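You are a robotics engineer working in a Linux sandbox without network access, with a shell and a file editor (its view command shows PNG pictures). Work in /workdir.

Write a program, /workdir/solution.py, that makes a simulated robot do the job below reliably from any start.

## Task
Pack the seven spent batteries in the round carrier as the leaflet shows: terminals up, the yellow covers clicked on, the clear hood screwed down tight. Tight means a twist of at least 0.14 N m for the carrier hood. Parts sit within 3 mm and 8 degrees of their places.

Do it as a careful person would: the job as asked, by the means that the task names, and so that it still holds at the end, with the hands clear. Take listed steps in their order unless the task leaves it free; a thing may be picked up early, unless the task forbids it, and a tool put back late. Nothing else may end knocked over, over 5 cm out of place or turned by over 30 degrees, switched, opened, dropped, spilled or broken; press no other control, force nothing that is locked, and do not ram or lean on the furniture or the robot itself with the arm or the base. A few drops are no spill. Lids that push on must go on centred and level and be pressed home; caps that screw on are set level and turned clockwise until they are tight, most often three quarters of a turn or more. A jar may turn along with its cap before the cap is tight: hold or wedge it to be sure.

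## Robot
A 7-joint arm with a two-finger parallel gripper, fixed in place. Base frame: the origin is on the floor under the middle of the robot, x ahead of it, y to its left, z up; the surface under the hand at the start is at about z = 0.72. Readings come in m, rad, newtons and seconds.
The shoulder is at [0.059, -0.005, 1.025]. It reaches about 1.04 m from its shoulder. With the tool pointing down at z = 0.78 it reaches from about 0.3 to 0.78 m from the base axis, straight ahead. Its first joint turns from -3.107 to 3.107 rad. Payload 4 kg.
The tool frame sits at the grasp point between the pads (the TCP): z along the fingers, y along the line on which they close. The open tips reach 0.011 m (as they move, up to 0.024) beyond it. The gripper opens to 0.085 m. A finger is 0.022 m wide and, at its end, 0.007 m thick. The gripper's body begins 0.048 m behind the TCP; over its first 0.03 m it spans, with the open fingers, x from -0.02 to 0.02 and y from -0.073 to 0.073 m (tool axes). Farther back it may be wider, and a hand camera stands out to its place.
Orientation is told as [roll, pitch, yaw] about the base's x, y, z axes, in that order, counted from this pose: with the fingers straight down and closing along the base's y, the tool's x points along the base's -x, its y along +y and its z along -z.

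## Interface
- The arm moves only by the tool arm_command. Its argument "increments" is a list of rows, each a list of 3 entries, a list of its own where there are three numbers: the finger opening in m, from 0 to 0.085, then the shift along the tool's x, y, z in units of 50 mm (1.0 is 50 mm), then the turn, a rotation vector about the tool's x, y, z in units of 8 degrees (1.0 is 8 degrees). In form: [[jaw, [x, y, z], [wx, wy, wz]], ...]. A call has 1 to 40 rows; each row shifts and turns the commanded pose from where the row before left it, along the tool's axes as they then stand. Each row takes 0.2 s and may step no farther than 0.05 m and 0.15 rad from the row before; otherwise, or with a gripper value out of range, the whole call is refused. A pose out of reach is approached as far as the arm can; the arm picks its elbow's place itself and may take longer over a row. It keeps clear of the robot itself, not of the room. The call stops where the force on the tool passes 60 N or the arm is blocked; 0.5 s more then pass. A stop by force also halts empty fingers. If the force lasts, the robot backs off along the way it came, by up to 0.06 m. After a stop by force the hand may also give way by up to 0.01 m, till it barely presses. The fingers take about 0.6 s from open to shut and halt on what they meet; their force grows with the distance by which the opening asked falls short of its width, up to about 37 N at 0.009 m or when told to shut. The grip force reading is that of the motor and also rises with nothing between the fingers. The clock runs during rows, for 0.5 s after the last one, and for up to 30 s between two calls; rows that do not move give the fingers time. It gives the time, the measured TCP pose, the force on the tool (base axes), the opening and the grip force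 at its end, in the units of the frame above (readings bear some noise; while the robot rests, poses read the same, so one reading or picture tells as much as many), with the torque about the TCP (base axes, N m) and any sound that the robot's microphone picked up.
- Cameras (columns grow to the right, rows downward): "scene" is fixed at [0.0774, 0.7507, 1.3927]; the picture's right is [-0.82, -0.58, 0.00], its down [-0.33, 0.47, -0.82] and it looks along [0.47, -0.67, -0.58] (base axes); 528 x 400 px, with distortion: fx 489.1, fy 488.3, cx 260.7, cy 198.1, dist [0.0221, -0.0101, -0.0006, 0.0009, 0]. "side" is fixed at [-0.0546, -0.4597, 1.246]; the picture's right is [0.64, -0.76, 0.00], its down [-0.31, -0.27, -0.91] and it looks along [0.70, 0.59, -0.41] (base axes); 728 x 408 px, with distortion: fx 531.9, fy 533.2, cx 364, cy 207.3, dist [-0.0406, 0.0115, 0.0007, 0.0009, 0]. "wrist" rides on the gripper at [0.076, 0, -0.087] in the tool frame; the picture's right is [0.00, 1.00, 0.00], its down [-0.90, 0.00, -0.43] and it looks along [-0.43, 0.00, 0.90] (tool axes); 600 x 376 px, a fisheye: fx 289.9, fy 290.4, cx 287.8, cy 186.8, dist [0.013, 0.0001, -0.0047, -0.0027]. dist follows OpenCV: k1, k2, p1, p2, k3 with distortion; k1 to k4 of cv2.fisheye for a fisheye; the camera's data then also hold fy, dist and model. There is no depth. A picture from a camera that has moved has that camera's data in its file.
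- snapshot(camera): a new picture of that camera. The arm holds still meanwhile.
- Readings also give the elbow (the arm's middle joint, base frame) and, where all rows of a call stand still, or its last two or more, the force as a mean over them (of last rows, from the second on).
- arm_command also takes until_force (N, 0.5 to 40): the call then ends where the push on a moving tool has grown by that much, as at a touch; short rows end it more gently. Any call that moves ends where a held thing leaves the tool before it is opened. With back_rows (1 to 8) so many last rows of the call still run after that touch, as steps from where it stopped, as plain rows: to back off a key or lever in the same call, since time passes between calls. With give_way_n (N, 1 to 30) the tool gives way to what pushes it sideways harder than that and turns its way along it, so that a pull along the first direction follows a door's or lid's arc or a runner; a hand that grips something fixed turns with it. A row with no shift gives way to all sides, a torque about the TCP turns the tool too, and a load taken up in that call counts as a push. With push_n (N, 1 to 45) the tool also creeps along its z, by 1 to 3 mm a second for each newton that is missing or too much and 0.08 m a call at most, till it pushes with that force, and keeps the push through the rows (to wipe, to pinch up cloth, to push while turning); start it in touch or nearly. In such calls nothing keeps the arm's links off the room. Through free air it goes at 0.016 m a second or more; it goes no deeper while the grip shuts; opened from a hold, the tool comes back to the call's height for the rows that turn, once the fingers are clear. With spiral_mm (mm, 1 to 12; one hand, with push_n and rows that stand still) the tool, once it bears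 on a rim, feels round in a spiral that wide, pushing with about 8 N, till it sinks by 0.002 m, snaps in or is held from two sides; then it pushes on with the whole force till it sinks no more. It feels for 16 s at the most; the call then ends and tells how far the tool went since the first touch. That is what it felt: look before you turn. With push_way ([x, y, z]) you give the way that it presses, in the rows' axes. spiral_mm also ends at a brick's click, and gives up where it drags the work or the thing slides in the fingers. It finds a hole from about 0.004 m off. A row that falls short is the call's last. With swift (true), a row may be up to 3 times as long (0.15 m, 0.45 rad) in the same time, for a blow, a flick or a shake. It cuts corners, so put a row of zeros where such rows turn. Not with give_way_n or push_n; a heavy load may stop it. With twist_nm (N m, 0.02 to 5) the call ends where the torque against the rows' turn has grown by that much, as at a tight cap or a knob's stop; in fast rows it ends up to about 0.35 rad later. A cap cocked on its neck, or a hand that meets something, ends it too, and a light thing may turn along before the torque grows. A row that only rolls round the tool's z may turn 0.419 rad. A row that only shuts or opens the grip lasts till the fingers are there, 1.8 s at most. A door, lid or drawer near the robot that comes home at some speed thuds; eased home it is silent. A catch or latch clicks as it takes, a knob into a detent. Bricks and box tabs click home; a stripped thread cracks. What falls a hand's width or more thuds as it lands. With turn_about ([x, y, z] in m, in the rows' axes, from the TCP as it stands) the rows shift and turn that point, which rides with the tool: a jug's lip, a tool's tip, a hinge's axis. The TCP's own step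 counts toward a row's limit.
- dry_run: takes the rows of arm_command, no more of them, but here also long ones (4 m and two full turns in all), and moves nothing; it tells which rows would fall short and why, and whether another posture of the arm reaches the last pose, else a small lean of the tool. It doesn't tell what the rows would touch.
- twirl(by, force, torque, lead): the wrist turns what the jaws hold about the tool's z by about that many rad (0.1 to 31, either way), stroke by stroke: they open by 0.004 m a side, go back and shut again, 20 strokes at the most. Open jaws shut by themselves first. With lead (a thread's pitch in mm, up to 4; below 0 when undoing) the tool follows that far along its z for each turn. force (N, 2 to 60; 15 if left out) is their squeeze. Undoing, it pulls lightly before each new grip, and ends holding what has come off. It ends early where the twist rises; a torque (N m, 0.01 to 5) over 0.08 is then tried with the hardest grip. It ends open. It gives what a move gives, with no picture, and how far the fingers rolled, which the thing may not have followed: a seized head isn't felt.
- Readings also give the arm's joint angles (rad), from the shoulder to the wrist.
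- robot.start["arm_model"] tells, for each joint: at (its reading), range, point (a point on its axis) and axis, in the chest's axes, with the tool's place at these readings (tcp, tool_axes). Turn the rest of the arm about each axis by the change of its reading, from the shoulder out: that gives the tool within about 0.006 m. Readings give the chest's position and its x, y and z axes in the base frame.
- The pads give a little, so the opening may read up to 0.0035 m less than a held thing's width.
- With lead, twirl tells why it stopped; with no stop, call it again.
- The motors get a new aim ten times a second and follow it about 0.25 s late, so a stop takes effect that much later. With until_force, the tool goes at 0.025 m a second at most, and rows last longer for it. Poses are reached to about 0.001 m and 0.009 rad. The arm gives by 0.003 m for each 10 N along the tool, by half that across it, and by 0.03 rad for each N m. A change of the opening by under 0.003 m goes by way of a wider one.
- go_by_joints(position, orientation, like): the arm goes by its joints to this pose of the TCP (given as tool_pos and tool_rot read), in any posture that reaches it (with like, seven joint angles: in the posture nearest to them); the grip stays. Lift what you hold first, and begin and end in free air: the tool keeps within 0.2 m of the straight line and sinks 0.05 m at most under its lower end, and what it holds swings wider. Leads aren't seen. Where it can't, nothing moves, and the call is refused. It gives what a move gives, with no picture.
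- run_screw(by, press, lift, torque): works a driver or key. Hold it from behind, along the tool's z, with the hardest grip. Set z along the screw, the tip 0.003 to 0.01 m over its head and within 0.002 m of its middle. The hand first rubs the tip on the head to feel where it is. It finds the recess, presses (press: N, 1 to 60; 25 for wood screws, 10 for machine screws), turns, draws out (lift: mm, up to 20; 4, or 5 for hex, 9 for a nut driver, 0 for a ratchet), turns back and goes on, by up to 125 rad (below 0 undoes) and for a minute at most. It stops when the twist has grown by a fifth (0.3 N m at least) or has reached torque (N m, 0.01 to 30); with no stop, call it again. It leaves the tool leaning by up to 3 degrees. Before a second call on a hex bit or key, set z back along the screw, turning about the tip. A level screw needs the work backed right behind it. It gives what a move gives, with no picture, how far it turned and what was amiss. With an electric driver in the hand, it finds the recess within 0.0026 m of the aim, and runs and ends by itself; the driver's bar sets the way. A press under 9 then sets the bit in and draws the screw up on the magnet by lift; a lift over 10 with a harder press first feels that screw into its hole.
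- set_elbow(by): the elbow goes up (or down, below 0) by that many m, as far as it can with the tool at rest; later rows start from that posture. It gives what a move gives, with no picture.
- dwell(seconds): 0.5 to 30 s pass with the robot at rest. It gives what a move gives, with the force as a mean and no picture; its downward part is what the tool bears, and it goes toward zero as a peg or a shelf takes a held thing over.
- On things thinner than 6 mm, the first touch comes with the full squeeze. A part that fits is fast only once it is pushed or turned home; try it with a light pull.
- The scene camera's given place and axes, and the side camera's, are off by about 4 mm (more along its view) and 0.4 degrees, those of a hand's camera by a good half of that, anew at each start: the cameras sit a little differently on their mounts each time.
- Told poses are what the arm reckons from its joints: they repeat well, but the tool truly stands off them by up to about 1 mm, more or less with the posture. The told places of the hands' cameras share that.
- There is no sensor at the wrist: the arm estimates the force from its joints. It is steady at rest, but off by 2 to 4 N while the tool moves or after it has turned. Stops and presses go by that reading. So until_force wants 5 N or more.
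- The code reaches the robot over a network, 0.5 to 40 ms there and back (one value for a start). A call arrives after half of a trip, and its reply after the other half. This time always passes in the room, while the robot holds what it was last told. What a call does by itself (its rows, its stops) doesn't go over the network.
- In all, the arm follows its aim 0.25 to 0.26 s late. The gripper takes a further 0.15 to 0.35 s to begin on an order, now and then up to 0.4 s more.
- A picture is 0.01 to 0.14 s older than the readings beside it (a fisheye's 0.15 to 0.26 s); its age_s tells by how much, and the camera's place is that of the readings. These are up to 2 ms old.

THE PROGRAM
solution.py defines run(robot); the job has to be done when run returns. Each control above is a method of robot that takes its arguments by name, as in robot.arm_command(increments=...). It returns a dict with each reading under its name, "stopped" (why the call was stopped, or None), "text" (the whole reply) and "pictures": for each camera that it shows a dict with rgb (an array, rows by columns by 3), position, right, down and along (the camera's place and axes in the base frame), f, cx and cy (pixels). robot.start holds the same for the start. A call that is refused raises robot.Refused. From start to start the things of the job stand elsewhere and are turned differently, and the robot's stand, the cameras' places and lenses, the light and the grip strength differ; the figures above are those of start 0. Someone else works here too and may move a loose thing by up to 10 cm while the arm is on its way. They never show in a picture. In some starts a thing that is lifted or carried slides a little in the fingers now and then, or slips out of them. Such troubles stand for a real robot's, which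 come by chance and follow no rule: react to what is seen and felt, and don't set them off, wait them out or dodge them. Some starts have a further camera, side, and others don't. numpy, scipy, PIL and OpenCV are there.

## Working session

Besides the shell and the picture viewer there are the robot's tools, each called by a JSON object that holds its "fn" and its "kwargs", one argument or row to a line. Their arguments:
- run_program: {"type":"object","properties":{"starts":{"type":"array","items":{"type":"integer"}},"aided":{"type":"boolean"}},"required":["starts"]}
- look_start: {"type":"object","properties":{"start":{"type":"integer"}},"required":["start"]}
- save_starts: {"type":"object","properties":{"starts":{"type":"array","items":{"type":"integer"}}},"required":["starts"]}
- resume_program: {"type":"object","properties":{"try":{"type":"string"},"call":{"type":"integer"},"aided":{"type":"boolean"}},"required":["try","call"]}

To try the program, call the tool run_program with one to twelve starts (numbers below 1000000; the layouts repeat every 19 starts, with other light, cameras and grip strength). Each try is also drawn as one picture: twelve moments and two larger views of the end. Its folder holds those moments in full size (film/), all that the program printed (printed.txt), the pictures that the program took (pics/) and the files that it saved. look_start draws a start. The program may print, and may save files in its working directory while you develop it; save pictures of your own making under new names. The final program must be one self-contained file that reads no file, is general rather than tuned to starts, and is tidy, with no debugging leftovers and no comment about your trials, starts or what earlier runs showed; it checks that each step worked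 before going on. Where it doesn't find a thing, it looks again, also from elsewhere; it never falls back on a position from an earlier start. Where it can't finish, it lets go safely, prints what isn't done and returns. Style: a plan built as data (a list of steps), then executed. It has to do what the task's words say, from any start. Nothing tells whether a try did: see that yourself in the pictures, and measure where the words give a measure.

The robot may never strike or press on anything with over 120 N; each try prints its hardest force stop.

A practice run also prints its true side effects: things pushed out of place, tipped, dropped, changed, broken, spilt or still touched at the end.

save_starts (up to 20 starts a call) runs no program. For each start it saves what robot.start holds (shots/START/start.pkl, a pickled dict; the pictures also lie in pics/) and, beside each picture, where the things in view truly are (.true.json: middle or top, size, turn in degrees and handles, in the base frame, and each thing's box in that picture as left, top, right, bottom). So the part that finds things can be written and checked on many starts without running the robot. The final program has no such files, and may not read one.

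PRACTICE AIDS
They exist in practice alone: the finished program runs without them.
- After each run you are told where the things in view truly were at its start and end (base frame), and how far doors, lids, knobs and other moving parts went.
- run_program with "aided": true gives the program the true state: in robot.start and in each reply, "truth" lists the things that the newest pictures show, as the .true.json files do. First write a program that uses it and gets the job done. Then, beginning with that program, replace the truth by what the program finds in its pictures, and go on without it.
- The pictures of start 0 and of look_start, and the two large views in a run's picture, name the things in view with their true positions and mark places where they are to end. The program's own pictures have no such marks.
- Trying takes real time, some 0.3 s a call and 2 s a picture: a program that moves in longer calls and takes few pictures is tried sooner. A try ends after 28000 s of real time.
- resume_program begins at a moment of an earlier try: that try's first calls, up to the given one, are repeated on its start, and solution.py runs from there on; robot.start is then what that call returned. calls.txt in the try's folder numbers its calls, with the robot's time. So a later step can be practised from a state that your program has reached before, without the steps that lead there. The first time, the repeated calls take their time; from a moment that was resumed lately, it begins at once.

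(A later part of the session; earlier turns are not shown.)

```bash
cd /workdir/dev; ls -la; cat mk.sh; cat m0_head.py m1_solids.py
```

```text
total 164
drwxr-xr-x 2 agent agent  4096 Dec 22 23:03 .
drwxr-xr-x 8 agent agent  4096 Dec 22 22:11 ..
-rw-r--r-- 1 agent agent   840 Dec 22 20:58 am.py
-rw-r--r-- 1 agent agent  3808 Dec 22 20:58 base.py
-rw-r--r-- 1 agent agent  7948 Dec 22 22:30 cal.pkl
-rw-r--r-- 1 agent agent  3823 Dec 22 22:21 collect.py
-rw-r--r-- 1 agent agent   309 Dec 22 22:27 data.py
-rw-r--r-- 1 agent agent  1029 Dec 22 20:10 e1.py
-rw-r--r-- 1 agent agent  2541 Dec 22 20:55 e2.py
-rw-r--r-- 1 agent agent  1973 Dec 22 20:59 e2h.py
-rw-r--r-- 1 agent agent  1771 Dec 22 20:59 e3.py
-rw-r--r-- 1 agent agent   869 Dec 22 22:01 e4.py
-rw-r--r-- 1 agent agent  4234 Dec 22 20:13 fitc.py
-rw-r--r-- 1 agent agent  4504 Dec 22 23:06 m0_head.py
-rw-r--r-- 1 agent agent  9141 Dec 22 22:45 m1_solids.py
-rw-r--r-- 1 agent agent  4896 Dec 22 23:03 m2_view.py
-rw-r--r-- 1 agent agent 12230 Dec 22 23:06 m3_fit.py
-rw-r--r-- 1 agent agent  9239 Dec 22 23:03 m4_find.py
-rw-r--r-- 1 agent agent  5570 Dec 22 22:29 m5_arm.py
-rwxr-xr-x 1 agent agent    55 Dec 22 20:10 mk.sh
-rw-r--r-- 1 agent agent  1978 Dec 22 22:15 t1.py
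-rw-r--r-- 1 agent agent  1336 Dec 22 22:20 t2.py
-rw-r--r-- 1 agent agent  2408 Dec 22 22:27 t3.py
-rw-r--r-- 1 agent agent  1081 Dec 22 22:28 t4.py
-rw-r--r-- 1 agent agent  1418 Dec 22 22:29 t5.py
-rw-r--r-- 1 agent agent  2590 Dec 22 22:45 t6.py
-rw-r--r-- 1 agent agent  1113 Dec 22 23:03 t7.py
-rw-r--r-- 1 agent agent   581 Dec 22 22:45 t8.py
-rw-r--r-- 1 agent agent  1454 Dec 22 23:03 t9.py
-rw-r--r-- 1 agent agent  1182 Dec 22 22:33 viz.py
#!/bin/bash
cd /workdir/dev; cat "$@" > ../solution.py
"""Pack the battery carrier as its leaflet shows and screw the hood down.

Everything is found with the hand camera by fitting models of the parts to its pictures.
The job is the list of steps that make_plan() builds; Job.execute() works through it.
Poses are 4 x 4 matrices in the base frame; lengths are in metres, angles in radians.
"""
import itertools
from collections import namedtuple
from dataclasses import dataclass, field
from functools import cached_property, partial

import cv2
import numpy as np
from scipy.optimize import least_squares
from scipy.spatial.transform import Rotation

# ---------------------------------------------------------------- the kit's measures

BENCH_Z = 0.72                      # the told height of the bench; refined by looking
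BOARD = (0.21, 0.61, 0.009)         # the board's x points at the leaflet
LEAFLET_FOOT, LEAFLET_BACK = 0.118, 0.31
LEAFLET_HALF_WIDTH, LEAFLET_LENGTH, LEAFLET_LEAN = 0.22, 0.30, np.radians(28)
BENCH_FRONT, WORK_AREA_Y = -0.17, (-0.54, 0.46)

SOCKETS = ("large", "block", "medium", "block", "large", "block", "medium")
SOCKET_RING, DISC_RADIUS = 0.057, 0.088
FLOOR_Z, RIM_Z, POST_Z = 0.010, 0.028, 0.100    # over the carrier's underside
SOCKET_INNER = {"large": (0.0170,), "medium": (0.0132,), "block": (0.01375, 0.00925)}
SOCKET_WALL = 0.0032

# A part's frame lies in its middle (the hood's: in its knob), z towards its terminals or closed side.
SIZE = {
    "large": (0.0332, 0.0332, 0.0615),
    "medium": (0.0258, 0.0258, 0.0500),
    "block": (0.0265, 0.0175, 0.0485),
    "cover": (0.0310, 0.0222, 0.0165),
    "hood": (0.1690, 0.1690, 0.1000),
}
CELLS = ("large", "medium")
ROUND = CELLS + ("hood",)
COVER_TOP = 0.0045                  # a clicked cover's top over the block battery's terminals
KNOB_FLATS, KNOB_HEIGHT = 0.0333, 0.018
HOOD_DROP = SIZE["hood"][2] - KNOB_HEIGHT / 2   # from the knob's middle down to the hood's rim
HOOD_WALL = 0.073
THREAD_PITCH, THREAD_TRAVEL = 0.00125, 0.005
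TIGHT = 0.14                        # N m

UP = np.array([0.0, 0.0, 1.0])
OPEN, SHUT = 0.085, 0.0


class Trouble(Exception):
    """An attempt at a step did not work; the step may be tried again."""


# ---------------------------------------------------------------- poses


def turn(vector):
    return Rotation.from_rotvec(vector).as_matrix()


def turn_vector(matrix):
    return Rotation.from_matrix(matrix).as_rotvec()


def pose(position=(0, 0, 0), rotation=np.eye(3)):
    """Build one pose or a stack of them."""
    position, rotation = np.asarray(position, float), np.asarray(rotation, float)
    out = np.zeros(np.broadcast_shapes(position.shape[:-1], rotation.shape[:-2]) + (4, 4))
    out[..., :3, :3], out[..., :3, 3], out[..., 3, 3] = rotation, position, 1.0
    return out


def spin(axis, angle):
    """Rotation matrices about the axis with the given index."""
    angle = np.asarray(angle, float)
    i, j = (axis + 1) % 3, (axis + 2) % 3
    out = np.zeros(angle.shape + (3, 3))
    out[..., axis, axis] = 1.0
    out[..., i, i] = out[..., j, j] = np.cos(angle)
    out[..., j, i], out[..., i, j] = np.sin(angle), -np.sin(angle)
    return out


def inverse(frame):
    rotation = np.swapaxes(frame[..., :3, :3], -1, -2)
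    return pose(-(rotation @ frame[..., :3, 3:])[..., 0], rotation)


def apply(frame, points):
    """Points (n, 3), given in a frame or in each of a stack of frames, in the base frame."""
    return np.asarray(points) @ np.swapaxes(frame[..., :3, :3], -1, -2) + frame[..., None, :3, 3]


def shifted(frame, shift):
    return pose(frame[..., :3, 3] + shift, frame[..., :3, :3])


def backed_off(tool, distance):
    return shifted(tool, -distance * tool[..., :3, 2])


def heading(frame):
    return np.arctan2(frame[..., 1, 0], frame[..., 0, 0])


def tilt(frame):
    return np.arccos(np.clip(frame[..., 2, 2], -1, 1))


def length(vector):
    return np.sqrt(np.einsum("...i,...i", vector, vector))


def unit(vector):
    return vector / (length(vector)[..., None] + 1e-12)


def wrap(angle):
    return (angle + np.pi) % (2 * np.pi) - np.pi


def gap(a, b):
    return length(a[..., :3, 3] - b[..., :3, 3])


def grid(*axes):
    return np.array(list(itertools.product(*axes)), float)


FLIP = spin(0, np.pi)               # turns an upright frame into a tool that points down


def pointing_down(camera_heading, pitch=0.0):
    """Tool axes with the hand camera on the given side; a negative pitch lowers the camera."""
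    return spin(2, camera_heading) @ FLIP @ spin(1, pitch)


# ---------------------------------------------------------------- solids and the hand


class Solid:
    """A box, or a cylinder about z, given by the pose of its middle and its full size."""

    def __init__(self, frame, size, round_=False):
        self.frame, self.half, self.round = frame, np.asarray(size, float) / 2, round_

    def distance(self, points):
        local = np.abs((points - self.frame[:3, 3]) @ self.frame[:3, :3])
        over = local - self.half
        if self.round:
            over = np.stack([np.hypot(local[..., 0], local[..., 1]) - self.half[0], over[..., 2]], -1)
        return np.linalg.norm(np.maximum(over, 0), axis=-1) + np.minimum(over.max(-1), 0)

    def surface(self, spacing):
        axes = [np.linspace(-h, h, int(np.ceil(2 * h / spacing)) + 1) for h in self.half]
        points = grid(*axes)
        points = points[(np.abs(points) > self.half - 1e-9).any(1)]
        if self.round:
            radius = np.linalg.norm(points[:, :2], axis=1, keepdims=True) + 1e-12
            points[:, :2] *= np.abs(points[:, :2]).max(1, keepdims=True) / radius
        return apply(self.frame, points)

    @cached_property
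    def outline(self):
        return self.surface(self.half.max() / 2)


def box(x, y, z, round_=False, frame=np.eye(4)):
    """The solid that spans the given ranges of a frame."""
    spans = np.array([x, y, z], float)
    return Solid(frame @ pose(spans.mean(1)), np.abs(spans[:, 1] - spans[:, 0]), round_)


def tip_reach(opening):
    """How far the finger tips stand beyond the TCP; the fingers swing on links as they close."""
    return np.sqrt(0.0575 ** 2 - (opening / 2 - 0.0057) ** 2) - 0.033


def finger_solids(opening):
    tip, inner = tip_reach(opening), opening / 2
    sections = [
        (0.011, (inner, inner + 0.0075), (tip - 0.030, tip)),
        (0.0135, (inner, inner + 0.014), (tip - 0.042, tip - 0.030)),
        (0.0195, (inner + 0.001, inner + 0.031), (tip - 0.060, tip - 0.042)),
        (0.0195, (0.005, max(inner + 0.031, 0.063)), (-0.095, tip - 0.060)),
    ]
    return [box((-half, half), side * np.array(y), z) for half, y, z in sections for side in (1, -1)]


HAND_BODY = [
    box((-0.038, 0.038), (-0.043, 0.043), (-0.15, -0.070)),
    box((-0.047, 0.047), (-0.047, 0.047), (-0.35, -0.15), round_=True),
    box((0.040, 0.085), (-0.047, 0.047), (-0.185, -0.145)),
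    Solid(pose((0.083, 0, -0.100), spin(1, -0.445)), (0.034, 0.034, 0.032)),
]
HAND_BODY_POINTS = np.vstack([solid.surface(0.016) for solid in HAND_BODY])


def hand_points(opening):
    """Points on the hand's surface, in the tool frame."""
    solids = finger_solids(opening)
    return np.vstack([s.surface(0.006) for s in solids[:4]] + [s.surface(0.013) for s in solids[4:]]
                     + [HAND_BODY_POINTS])


def clearance(points, frames, solids, enough=0.03):
    """For each frame, how far the points that ride on it stay from the solids, up to enough."""
    cloud = apply(frames, points).astype(np.float32)
    nearest = np.full(cloud.shape[:-1], enough, np.float32)
    for solid in solids:
        extent = np.abs(solid.frame[:3, :3]) @ solid.half + enough
        near = cloud[..., 2] < solid.frame[2, 3] + extent[2]
        for axis in (0, 1):
            near &= np.abs(cloud[..., axis] - solid.frame[axis, 3]) < extent[axis]
        if near.any():
            nearest[near] = np.minimum(nearest[near], solid.distance(cloud[near]))
    return nearest.min(-1)


def part_solids(kind, frame):
    if kind != "hood":
        return [Solid(frame, SIZE[kind], kind in ROUND)]
    radius = SIZE[kind][0] / 2
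    return [box((-radius, radius), (-radius, radius), (-HOOD_DROP, -KNOB_HEIGHT / 2), True, frame),
            Solid(frame, (KNOB_FLATS, KNOB_FLATS, KNOB_HEIGHT), True)]


def socket_frame(index):
    """A socket's floor in the carrier's frame, with x pointing outwards."""
    rotation = spin(2, 2 * np.pi * index / len(SOCKETS))
    return pose(rotation[:, 0] * SOCKET_RING + FLOOR_Z * UP, rotation)


def carrier_solids(frame):
    solids = [box((-DISC_RADIUS, DISC_RADIUS), (-DISC_RADIUS, DISC_RADIUS), (0, FLOOR_Z), True, frame),
              box((-0.005, 0.005), (-0.005, 0.005), (0, POST_Z), True, frame)]
    for index, kind in enumerate(SOCKETS):
        x, y = SOCKET_INNER[kind][0] + SOCKET_WALL, SOCKET_INNER[kind][-1] + SOCKET_WALL
        solids.append(box((-x, x), (-y, y), (0, RIM_Z - FLOOR_Z), kind in ROUND, frame @ socket_frame(index)))
    return solids


def leaflet_solid(board):
    sheet = board @ pose((LEAFLET_FOOT, 0, -BOARD[2]), spin(1, LEAFLET_LEAN))
    return box((0, 0.02), (-LEAFLET_HALF_WIDTH, LEAFLET_HALF_WIDTH), (0, LEAFLET_LENGTH), frame=sheet)


def bench_solids(board):
    """The bench, the board, the leaflet and all that lies behind it; board is its top's middle."""
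    x, y, thickness = BOARD[0] / 2, BOARD[1] / 2, BOARD[2]
    return [box((BENCH_FRONT, 1), (-2, 2), (-0.1, -thickness), frame=board),
            box((-x, x), (-y, y), (-0.1, 0), frame=board),
            box((LEAFLET_BACK, 1), (-2, 2), (-0.1, 0.28), frame=board),
            leaflet_solid(board)]


# ---------------------------------------------------------------- the arm's postures


class Kinematics:
    """The arm as ball joint, elbow and ball joint: close enough to choose postures and paths."""

    SWIVELS = np.radians([0, -12, 12, -25, 25, -40, 40])

    def __init__(self, start):
        model = start["arm_model"]
        points = np.array(model["point"] + [model["tcp"]]) + start["chest position"]
        self.shoulder = np.array([points[0, 0], points[0, 1], points[1, 2]])
        self.links = np.linalg.norm(np.diff(points[1::2], axis=0), axis=1)
        self.low, self.high = np.array(model["range"]).T

    def forward(self, q):
        upper = spin(2, q[..., 0]) @ spin(1, q[..., 1])
        fore = upper @ spin(2, -q[..., 2]) @ spin(1, q[..., 3])
        hand = fore @ spin(2, -q[..., 4]) @ spin(1, q[..., 5]) @ spin(2, np.pi - q[..., 6])
        position = self.shoulder + sum(length * link[..., 2] for length, link in zip(self.links, (upper, fore, hand)))
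        return pose(position, hand)

    def postures(self, tools):
        """All postures (n, k, 7) for n tool poses, and how awkward each is (inf: it is none)."""
        a, b, c = self.links
        axis = (tools[:, :3, 3] - c * tools[:, :3, 2] - self.shoulder)[:, None]
        span = np.linalg.norm(axis, axis=-1, keepdims=True)
        axis = axis / span
        side = unit(np.cross(UP, axis))
        out = np.cross(axis, side) * np.cos(self.SWIVELS)[:, None] + side * np.sin(self.SWIVELS)[:, None]
        lift = np.arccos(np.clip((a * a + span ** 2 - b * b) / (2 * a * span), -1, 1))
        upper = axis * np.cos(lift) + out * np.sin(lift)
        fore = unit(axis * span - a * upper)
        ahead = np.where((upper * axis)[..., :2].sum(-1) < 0, -1.0, 1.0)
        q1 = np.arctan2(ahead * upper[..., 1], ahead * upper[..., 0])
        q2 = ahead * np.arccos(upper[..., 2])
        frame = spin(2, q1) @ spin(1, q2)
        fore = np.einsum("...ji,...j->...i", frame, fore)
        q3, q4 = -np.arctan2(fore[..., 1], fore[..., 0]), np.arccos(np.clip(fore[..., 2], -1, 1))
        frame = frame @ spin(2, -q3) @ spin(1, q4)
        wrist = np.swapaxes(frame, -1, -2) @ tools[:, None, :3, :3] @ spin(2, np.pi)
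        q5 = -np.arctan2(wrist[..., 1, 2], wrist[..., 0, 2])
        q6 = np.arccos(np.clip(wrist[..., 2, 2], -1, 1))
        q7 = -np.arctan2(wrist[..., 2, 1], -wrist[..., 2, 0])
        q = np.concatenate([np.stack([q1, q2, q3, q4, q5, q6, q7], -1),
                            np.stack([q1, q2, q3, q4, wrap(q5 + np.pi), -q6, wrap(q7 + np.pi)], -1)], 1)
        room = np.minimum(q - self.low, self.high - q)
        awkward = (np.tile(np.abs(self.SWIVELS), 2) + 0.3 * np.abs(q[..., 2]) + 0.5 * np.abs(q[..., 4])
                   + 3 * np.maximum(0.45 - room, 0).sum(-1) + 2 * np.maximum(0.3 - np.abs(q[..., 5]), 0))
        return q, np.where((room.min(-1) > 0.12) & (span[..., 0] < a + b - 0.007), awkward, np.inf)

    def best(self, tools, near=None):
        """The handiest posture for each tool pose and its cost, with the way from near counted."""
        q, cost = self.postures(tools)
        if near is not None:
            cost = cost + 0.3 * np.abs(q - near).max(-1)
        choice = np.arange(len(q)), cost.argmin(1)
        return q[choice], cost[choice]

    def nearest(self, tool, near):
        q = self.postures(tool[None])[0][0]
        return q[np.abs(q - near).sum(-1).argmin()]

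    def drawn_in(self, tools, height, pull):
        """The tool poses raised to a height and drawn towards the base as far as asked or needed."""
        tools = shifted(tools, np.maximum(height - tools[:, 2, 3], 0)[:, None] * UP)
        wrist = tools[:, :3, 3] - self.links[2] * tools[:, :3, 2] - self.shoulder
        radius = np.linalg.norm(wrist[:, :2], axis=1)
        reach = np.sqrt(np.maximum((self.links[:2].sum() - 0.0075) ** 2 - wrist[:, 2] ** 2, 0.01))
        excess = np.maximum(radius - np.minimum(reach, radius.max() - pull), 0)
        return shifted(tools, -(excess / radius)[:, None] * wrist * [1, 1, 0])
```

```bash
cd /workdir/dev; cat m2_view.py m3_fit.py
```

```text
# ---------------------------------------------------------------- pictures

NONE, RED, YELLOW, BLUE, GREEN, BLACK, SILVER, WOOD = range(8)
WOOD_RGB = np.array([170.0, 138.0, 99.0])       # the board in a balanced picture


def ramp(value, zero, one):
    return np.clip((value - zero) / (one - zero), 0, 1)


def colour_classes(rgb):
    """How much each pixel of a balanced picture looks like each of the kit's colours."""
    r, g, b = np.log(np.moveaxis(rgb, -1, 0) + np.float32(4))
    light = np.maximum(np.maximum(r, g), b) - np.log(np.float32(174))
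    r, b = r - g, b - g
    red = ramp(r, 0.35, 0.7) * ramp(b, -0.6, -0.35)
    yellow = ramp(b, -0.5, -0.85) * ramp(r, -0.15, 0) * ramp(r, 0.55, 0.4) * ramp(light, -1.7, -1.3)
    blue = ramp(b - r - 0.25 * ramp(light, -0.9, -0.4), -0.2, 0.08)
    green = ramp(np.maximum(r, b), 0.04, -0.12) * ramp(r + b, -0.1, -0.3)
    blue *= 1 - green
    black = ramp(light - 0.45 * ramp(b - r, -0.3, -0.1), -0.4, -1.4) * (1 - np.maximum(green, red)) * (1 - yellow)
    black *= ramp(b - r, 0.35, 0.15)
    silver = ramp(np.hypot(r, b), 0.25, 0.12) * ramp(light, -1.0, -0.6)
    wood = ramp(np.hypot(r - 0.2, b + 0.33), 0.2, 0.1) * ramp(light, -0.5, -0.25)
    return np.stack([np.zeros_like(red), red, yellow, blue, green, black, silver, wood])


def sample(image, pixels):
    pixels = np.asarray(pixels, np.float32)
    rows = pixels.reshape(-1, pixels.shape[-2], 2)
    return cv2.remap(image, rows, None, cv2.INTER_LINEAR).reshape(pixels.shape[:-1] + image.shape[2:])


@dataclass
class Camera:
    """What is learnt about the hand camera: how it sits on its mount, and its colour balance."""

    mount: np.ndarray = field(default_factory=lambda: np.eye(4))
    gain: np.ndarray = field(default_factory=lambda: np.ones(3))


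class View:
    """One picture of the hand camera, with the hand's own outline masked."""

    def __init__(self, picture, tool, opening, camera):
        self.rgb, self.tool, self.camera = picture["rgb"], tool, camera
        axes = Rotation.from_matrix(np.column_stack([picture[key] for key in ("right", "down", "along")]))
        self.told = pose(picture["position"], axes.as_matrix())
        self.focal = np.float32([picture["f"], picture["fy"]])
        self.centre = np.float32([picture["cx"], picture["cy"]])
        self.distortion = np.float32(picture["dist"])
        self.cache = {}
        self.clear = np.zeros(self.rgb.shape[:2], np.uint8)
        cv2.circle(self.clear, self.centre.astype(int).tolist(), int(1.02 * self.focal[0]), 1, -1)
        self.clear = self.without(finger_solids(opening), tool)
        self.clear[:4] = self.clear[-4:] = self.clear[:, :4] = self.clear[:, -4:] = 0

    @property
    def frame(self):
        return self.told @ self.camera.mount

    def distance(self, frame):
        return gap(self.told, frame)

    def lens(self, local):
        """The pixels of points in the camera's frame."""
        radius = np.hypot(local[..., 0], local[..., 1]) + 1e-9
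        angle = np.arctan2(radius, local[..., 2])
        square, k = np.minimum(angle, 1.2) ** 2, self.distortion
        stretch = angle * (1 + square * (k[0] + square * (k[1] + square * (k[2] + square * k[3])))) / radius
        return local[..., :2] * stretch[..., None] * self.focal + self.centre

    def project(self, points):
        frame = self.frame
        return self.lens((points - frame[:3, 3]) @ frame[:3, :3])

    def without(self, solids, frame=np.eye(4)):
        """The mask of the pixels that neither the hand nor one of the solids covers."""
        mask = self.clear.copy()
        for solid in solids:
            points = apply(frame, solid.outline)
            if ((points - self.told[:3, 3]) @ self.told[:3, 2]).max() > 0:
                hull = cv2.convexHull(np.int32(self.project(points).round()))
                cv2.fillConvexPoly(mask, hull, 0)
                cv2.polylines(mask, [hull], True, 0, 3)
        return mask

    def maps(self, level):
        """The balanced picture and its colour classes, one under the other, blurred to a level."""
        key = level, tuple(self.camera.gain)
        if key not in self.cache:
            balanced = cv2.GaussianBlur(self.rgb * np.float32(self.camera.gain), (0, 0), 0.6)
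            classes = np.uint8(255 * colour_classes(balanced)).reshape(-1, balanced.shape[1])
            if level:
                balanced, classes = (cv2.GaussianBlur(image, (0, 0), 2.0 ** (level - 1))
                                     for image in (balanced, classes))
            self.cache[key] = balanced, classes
        return self.cache[key]

    def likeness(self, pixels, colours, level):
        """How much the pixels look like the colours given for them, from 0 to 1."""
        rows = np.stack([np.zeros_like(colours), colours], -1) * np.float32(len(self.rgb))
        return sample(self.maps(level)[1], pixels + rows) / np.float32(255)


# ---------------------------------------------------------------- fitting shapes to pictures

# Edges carry a point, a step along them, the normals and colours of the faces to their left and
# right, and their weight as a crease. Spots are samples of faces: point, area vector and colour.
Shape = namedtuple("Shape", "points steps normals colours creases spots areas spot_colours")
RANDOM = np.random.default_rng(0)


def polygon(radius, corners=24, centre=(0, 0)):
    angles = 2 * np.pi * np.arange(corners) / corners
    return centre + radius * np.column_stack([np.cos(angles), np.sin(angles)])


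def rectangle(half_x, half_y):
    return np.array([(1, -1), (1, 1), (-1, 1), (-1, -1)]) * [half_x, half_y]


def along(start, end, spacing):
    count = max(1, round(np.linalg.norm(end - start) / spacing))
    return [(start + (end - start) * (i + 0.5) / count, (end - start) / count) for i in range(count)]


def sides_of(outline, z):
    corners = np.column_stack([outline, np.full(len(outline), z)])
    return list(zip(corners, np.roll(corners, -1, 0)))


def marking(outline, z, left, right=NONE, normal=UP, spacing=0.005, weight=1.0):
    """The edges of an outline that is drawn on a level face."""
    return [(point, step, (normal, normal), (left, right), weight)
            for start, end in sides_of(outline, z) for point, step in along(start, end, spacing)], []


def prism(outline, levels, colours, ends, spacing=0.005):
    """The edges and spots of an upright prism; colours are given by band, or by band and side."""
    count, edges, spots = len(outline), [], []
    colours = np.broadcast_to(np.reshape(colours, (len(levels) - 1, -1)), (len(levels) - 1, count))
    middle = outline.mean(0)
    for side, (start, end) in enumerate(sides_of(outline, 0.0)):
        normal = unit(np.cross(end - start, UP))
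        before = unit(np.cross(start - np.append(outline[side - 1], 0), UP))
        faces = [(-UP, ends[0])] + [(normal, colour) for colour in colours[:, side]] + [(UP, ends[1])]
        for z, below, above in zip(levels, faces, faces[1:]):
            weight = 1.0 if below[1] != above[1] else 0.4 * (z in (levels[0], levels[-1]))
            edges += [(point + z * UP, step, (above[0], below[0]), (above[1], below[1]), weight)
                      for point, step in along(start, end, spacing) if weight]
        for band, (low, high) in enumerate(zip(levels, levels[1:])):
            pair = colours[band, side - 1], colours[band, side]
            for rise, step in along(low * UP, high * UP, 1.5 * spacing):
                edges.append((start + rise, step, (before, normal), pair, 0.4 * (count <= 8)))
                spots += [(point + rise, np.cross(width, step), pair[1])
                          for point, width in along(start, end, 1.5 * spacing)]
        for point, width in along(start, end, 1.5 * spacing):
            spoke = point - np.append(middle, 0)
            for z, normal, colour in (levels[0], -UP, ends[0]), (levels[-1], UP, ends[1]):
                spots.append((point - 0.3 * spoke + z * UP, normal * np.cross(spoke, width)[2] / 2, colour))
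    return edges, spots


def shape_of(*pieces):
    edges = [edge for piece in pieces for edge in piece[0]]
    spots = [spot for piece in pieces for spot in piece[1] if spot[2] != NONE]
    return Shape(*(np.array(column, np.float32) for rows in (edges, spots) for column in zip(*rows)))


def cell_shape(kind, colour):
    radius, _, half = np.array(SIZE[kind]) / 2
    shoulder = half - 0.002
    return shape_of(prism(polygon(radius), (-half, shoulder - 0.42 * half, shoulder), (colour, SILVER), (NONE, NONE)))


def block_shape():
    x, y, half = np.array(SIZE["block"]) / 2
    shoulder = half - 0.003
    terminals = [marking(polygon(0.0036, 10, (side * 0.0064, 0)), half - 0.0005, SILVER, BLACK) for side in (1, -1)]
    return shape_of(prism(rectangle(x, y), (-half, shoulder - 0.009, shoulder),
                          [(BLACK,) * 4, (BLACK, SILVER) * 2], (BLACK, BLACK), 0.0035), *terminals)


def cover_shape():
    x, y, half = np.array(SIZE["cover"]) / 2
    return shape_of(prism(rectangle(x, y), (-half, half), YELLOW, (YELLOW, YELLOW), 0.0035))


def hood_shape():
    radius, half = SIZE["hood"][0] / 2, KNOB_HEIGHT / 2
    knob = polygon(KNOB_FLATS / 2 / np.cos(np.pi / 8), 8)
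    wall = prism(polygon(radius, 36), (-HOOD_DROP, HOOD_WALL - HOOD_DROP), NONE, (NONE, NONE), 0.015)
    return shape_of(prism(knob, (-half, half), RED, (RED, RED), 0.0035), wall)


def rim_markings():
    pieces = []
    for index, kind in enumerate(SOCKETS):
        for wall, sense in (SOCKET_WALL, 1), (0, -1):
            half = np.array(SOCKET_INNER[kind]) + wall
            outline = (polygon(half[0], 18) if kind in ROUND else rectangle(*half))[::sense]
            outline = apply(socket_frame(index), np.column_stack([outline, np.zeros(len(outline))]))
            pieces.append(marking(outline[:, :2], RIM_Z, RED, spacing=0.006))
    return pieces


SHAPES = {
    "large": cell_shape("large", BLUE),
    "medium": cell_shape("medium", GREEN),
    "block": block_shape(),
    "cover": cover_shape(),
    "hood": hood_shape(),
    "carrier": shape_of(*rim_markings(), prism(polygon(DISC_RADIUS, 60), (0, 0.008), BLACK, (NONE, BLACK), 0.01)),
    "board": shape_of(prism(rectangle(BOARD[0] / 2, BOARD[1] / 2), (-BOARD[2], 0), NONE, (NONE, WOOD), 0.012)),
}

# From coarse to fine: the blur, and the weights of contrast, colour change and face colour.
STAGES = ((0.003, (0.40, 0.30, 0.30)), (0.0012, (0.60, 0.20, 0.20)), (0.0, (0.80, 0.12, 0.08)))


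def leftward(steps):
    return unit(steps[..., ::-1] * np.float32([1, -1]))


def evidence(view, mask, shape, frames, blur):
    """For each frame and each of three cues: its sum, the weight in view and the whole weight."""
    local = (inverse(view.frame) @ frames).astype(np.float32)
    eye = inverse(local)[:, :3, 3].astype(np.float32)
    pixel = np.linalg.norm(eye[0]) / view.focal[0]
    level = int(np.clip(np.round(np.log2(max(blur / pixel, 1))), 0, 2))

    facing = np.einsum("fk,esk->fes", eye, shape.normals) > (shape.points[:, None] * shape.normals).sum(-1)
    weight = np.where(facing.all(-1), shape.creases, facing.any(-1))
    used = weight.any(0)
    facing, colours, points = facing[:, used], shape.colours[used], shape.points[used]
    pixels = view.lens(apply(local, points))
    steps = 10 * (view.lens(apply(local, points + 0.1 * shape.steps[used])) - pixels)
    weight = weight[:, used] * length(steps)
    reach = np.float32(2 ** level)
    sides = [pixels + sense * reach * leftward(steps) for sense in (1, -1)]
    ends = [pixels + sense * reach * unit(steps) for sense in (1, -1)]
    left, right, ahead, behind = (sample(view.maps(level)[0], place) for place in sides + ends)
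    contrast = np.maximum(length(left - right) - 0.8 * length(ahead - behind), 0)
    if blur:
        contrast = (contrast / (0.05 * length(left + right) + 4)) ** 2
    else:
        contrast /= 0.1 * length(left + right) + 10
    change = coloured = 0
    for face in (0, 1):
        own = facing[..., face] & (colours[:, face] != NONE) & ~(facing.all(-1) & (colours[:, 0] == colours[:, 1]))
        inside, outside = (view.likeness(side, colours[:, face], level) for side in (sides[face], sides[1 - face]))
        change, coloured = change + own * (inside - outside), coloured + own
    seen = sample(mask, pixels)

    sight = eye[:, None] - shape.spots
    area = np.maximum((sight * shape.areas).sum(-1), 0) / length(sight) ** 3
    spots = view.lens(apply(local, shape.spots))
    cues = ((contrast / (contrast + 1), weight, seen),
            (change / np.maximum(coloured, 1), weight * (coloured > 0), seen),
            (view.likeness(spots, shape.spot_colours, level), area * pixel, sample(mask, spots)))
    return np.array([[(value * share * shown).sum(-1), (share * shown).sum(-1), share.sum(-1)]
                     for value, share, shown in cues])


class Match:
    """Compares a shape with some views; each view comes with the mask of what it shows."""

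    def __init__(self, kind, sights):
        self.kind, self.sights = kind, sights

    def sums(self, frames, stage):
        return sum(evidence(view, mask, SHAPES[self.kind], frames, STAGES[stage][0]) for view, mask in self.sights)

    def score(self, frames, stage):
        total, seen, whole = np.moveaxis(self.sums(frames, stage), 1, 0)
        return np.array(STAGES[stage][1]) @ (total / (0.95 * seen + 0.05 * whole + 1e-12))

    def quality(self, frame):
        return float(self.score(frame[None], 1)[0])

    def shown(self, frame):
        """The share of the shape's outline that is in view."""
        _, seen, whole = self.sums(frame[None], 1)[0, :, 0]
        return float(seen / (whole + 1e-12))

    def refine(self, seed, spread, stages=(0, 0, 1, 1, 1, 2, 2, 2), settle=None, axes=np.eye(3), stiffness=0.0):
        """Search round the seed, with the given spread of shifts along and turns about the axes."""
        spread = np.array(spread)
        free = np.flatnonzero(spread)

        def frames_at(draws):
            moves = np.zeros((len(draws), 6))
            moves[:, free] = draws * spread[free]
            frames = pose(seed[:3, 3] + moves[:, :3] @ axes.T, turn(moves[:, 3:] @ axes.T) @ seed[:3, :3])
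            return settle(frames) if settle else frames

        count = 16 * len(free)
        shares = np.log(count // 5 + 1) - np.log(np.arange(1, count // 5 + 1))
        shares /= shares.sum()
        mean, scatter = np.zeros(len(free)), np.eye(len(free))
        for stage in stages:
            draws = RANDOM.multivariate_normal(mean, scatter, count)
            draws[0] = mean
            scores = self.score(frames_at(draws), stage) - stiffness * np.log1p(draws ** 2).sum(1)
            best = draws[np.argsort(-scores)[:len(shares)]]
            scatter = 0.2 * scatter + 0.8 * (shares * (best - mean).T) @ (best - mean)
            mean = shares @ best
        return frames_at(mean[None])[0]


def rim_edges(view, carrier, reach):
    """Where the picture shows the sockets' rims: model points, pixels and the normals there."""
    shape = SHAPES["carrier"]
    rims = shape.colours[:, 0] == RED
    points = shape.points[rims]
    pixels = view.project(apply(carrier, points))
    normals = leftward(view.project(apply(carrier, points + 0.1 * shape.steps[rims])) - pixels)
    offsets = np.arange(-reach - 0.75, reach + 0.8, 0.25)
    red = cv2.GaussianBlur(np.float32(view.rgb[..., 0]), (0, 0), 0.6)
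    profile = sample(red, pixels[:, None] + offsets[:, None] * normals[:, None])
    slope = profile[:, 4:] - profile[:, :-4]
    peak = slope[:, 1:-1].argmax(1) + 1
    before, at, after = (slope[np.arange(len(peak)), peak + shift] for shift in (-1, 0, 1))
    found = offsets[peak + 2] + 0.125 * (before - after) / np.minimum(before - 2 * at + after, -1e-6)
    good = (at >= np.maximum(before, after)) & (at > 6) & (sample(view.clear, pixels) > 0)
    return points[good], (pixels + found[:, None] * normals)[good], normals[good]


def calibrate(views, seen_at):
    """Fit the camera's mount and the carrier to views from all round; seen_at: its pose in each."""
    spreads = np.r_[[0.003] * 3, [0.005] * 3, 0.05, 0.05, 0.002, 0.2, [0.0004] * 3 * len(views)]
    fit, first = np.zeros(len(spreads)), seen_at[0]

    def unpack(scaled):
        values = scaled * spreads
        carrier = pose(first[:3, 3] + values[6:9], spin(2, heading(first) + values[9]))
        return pose(values[:3], turn(values[3:6])), carrier, shifted(carrier, values[10:].reshape(-1, 3))

    def misses(scaled, edges):
        mount, _, carriers = unpack(scaled)
        return np.concatenate([((view.lens(apply(inverse(view.told @ mount) @ frame, points)) - pixels) * normals).sum(1)
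                               for view, frame, (points, pixels, normals) in zip(views, carriers, edges)] + [scaled])

    for reach in (2.0, 1.5):
        edges = [rim_edges(view, frame, reach) for view, frame in zip(views, seen_at)]
        fit = least_squares(misses, fit, args=(edges,), loss="soft_l1", f_scale=0.5, max_nfev=12).x
        views[0].camera.mount, carrier, seen_at = unpack(fit)
    return carrier, float(np.median(np.abs(misses(fit, edges))))
```

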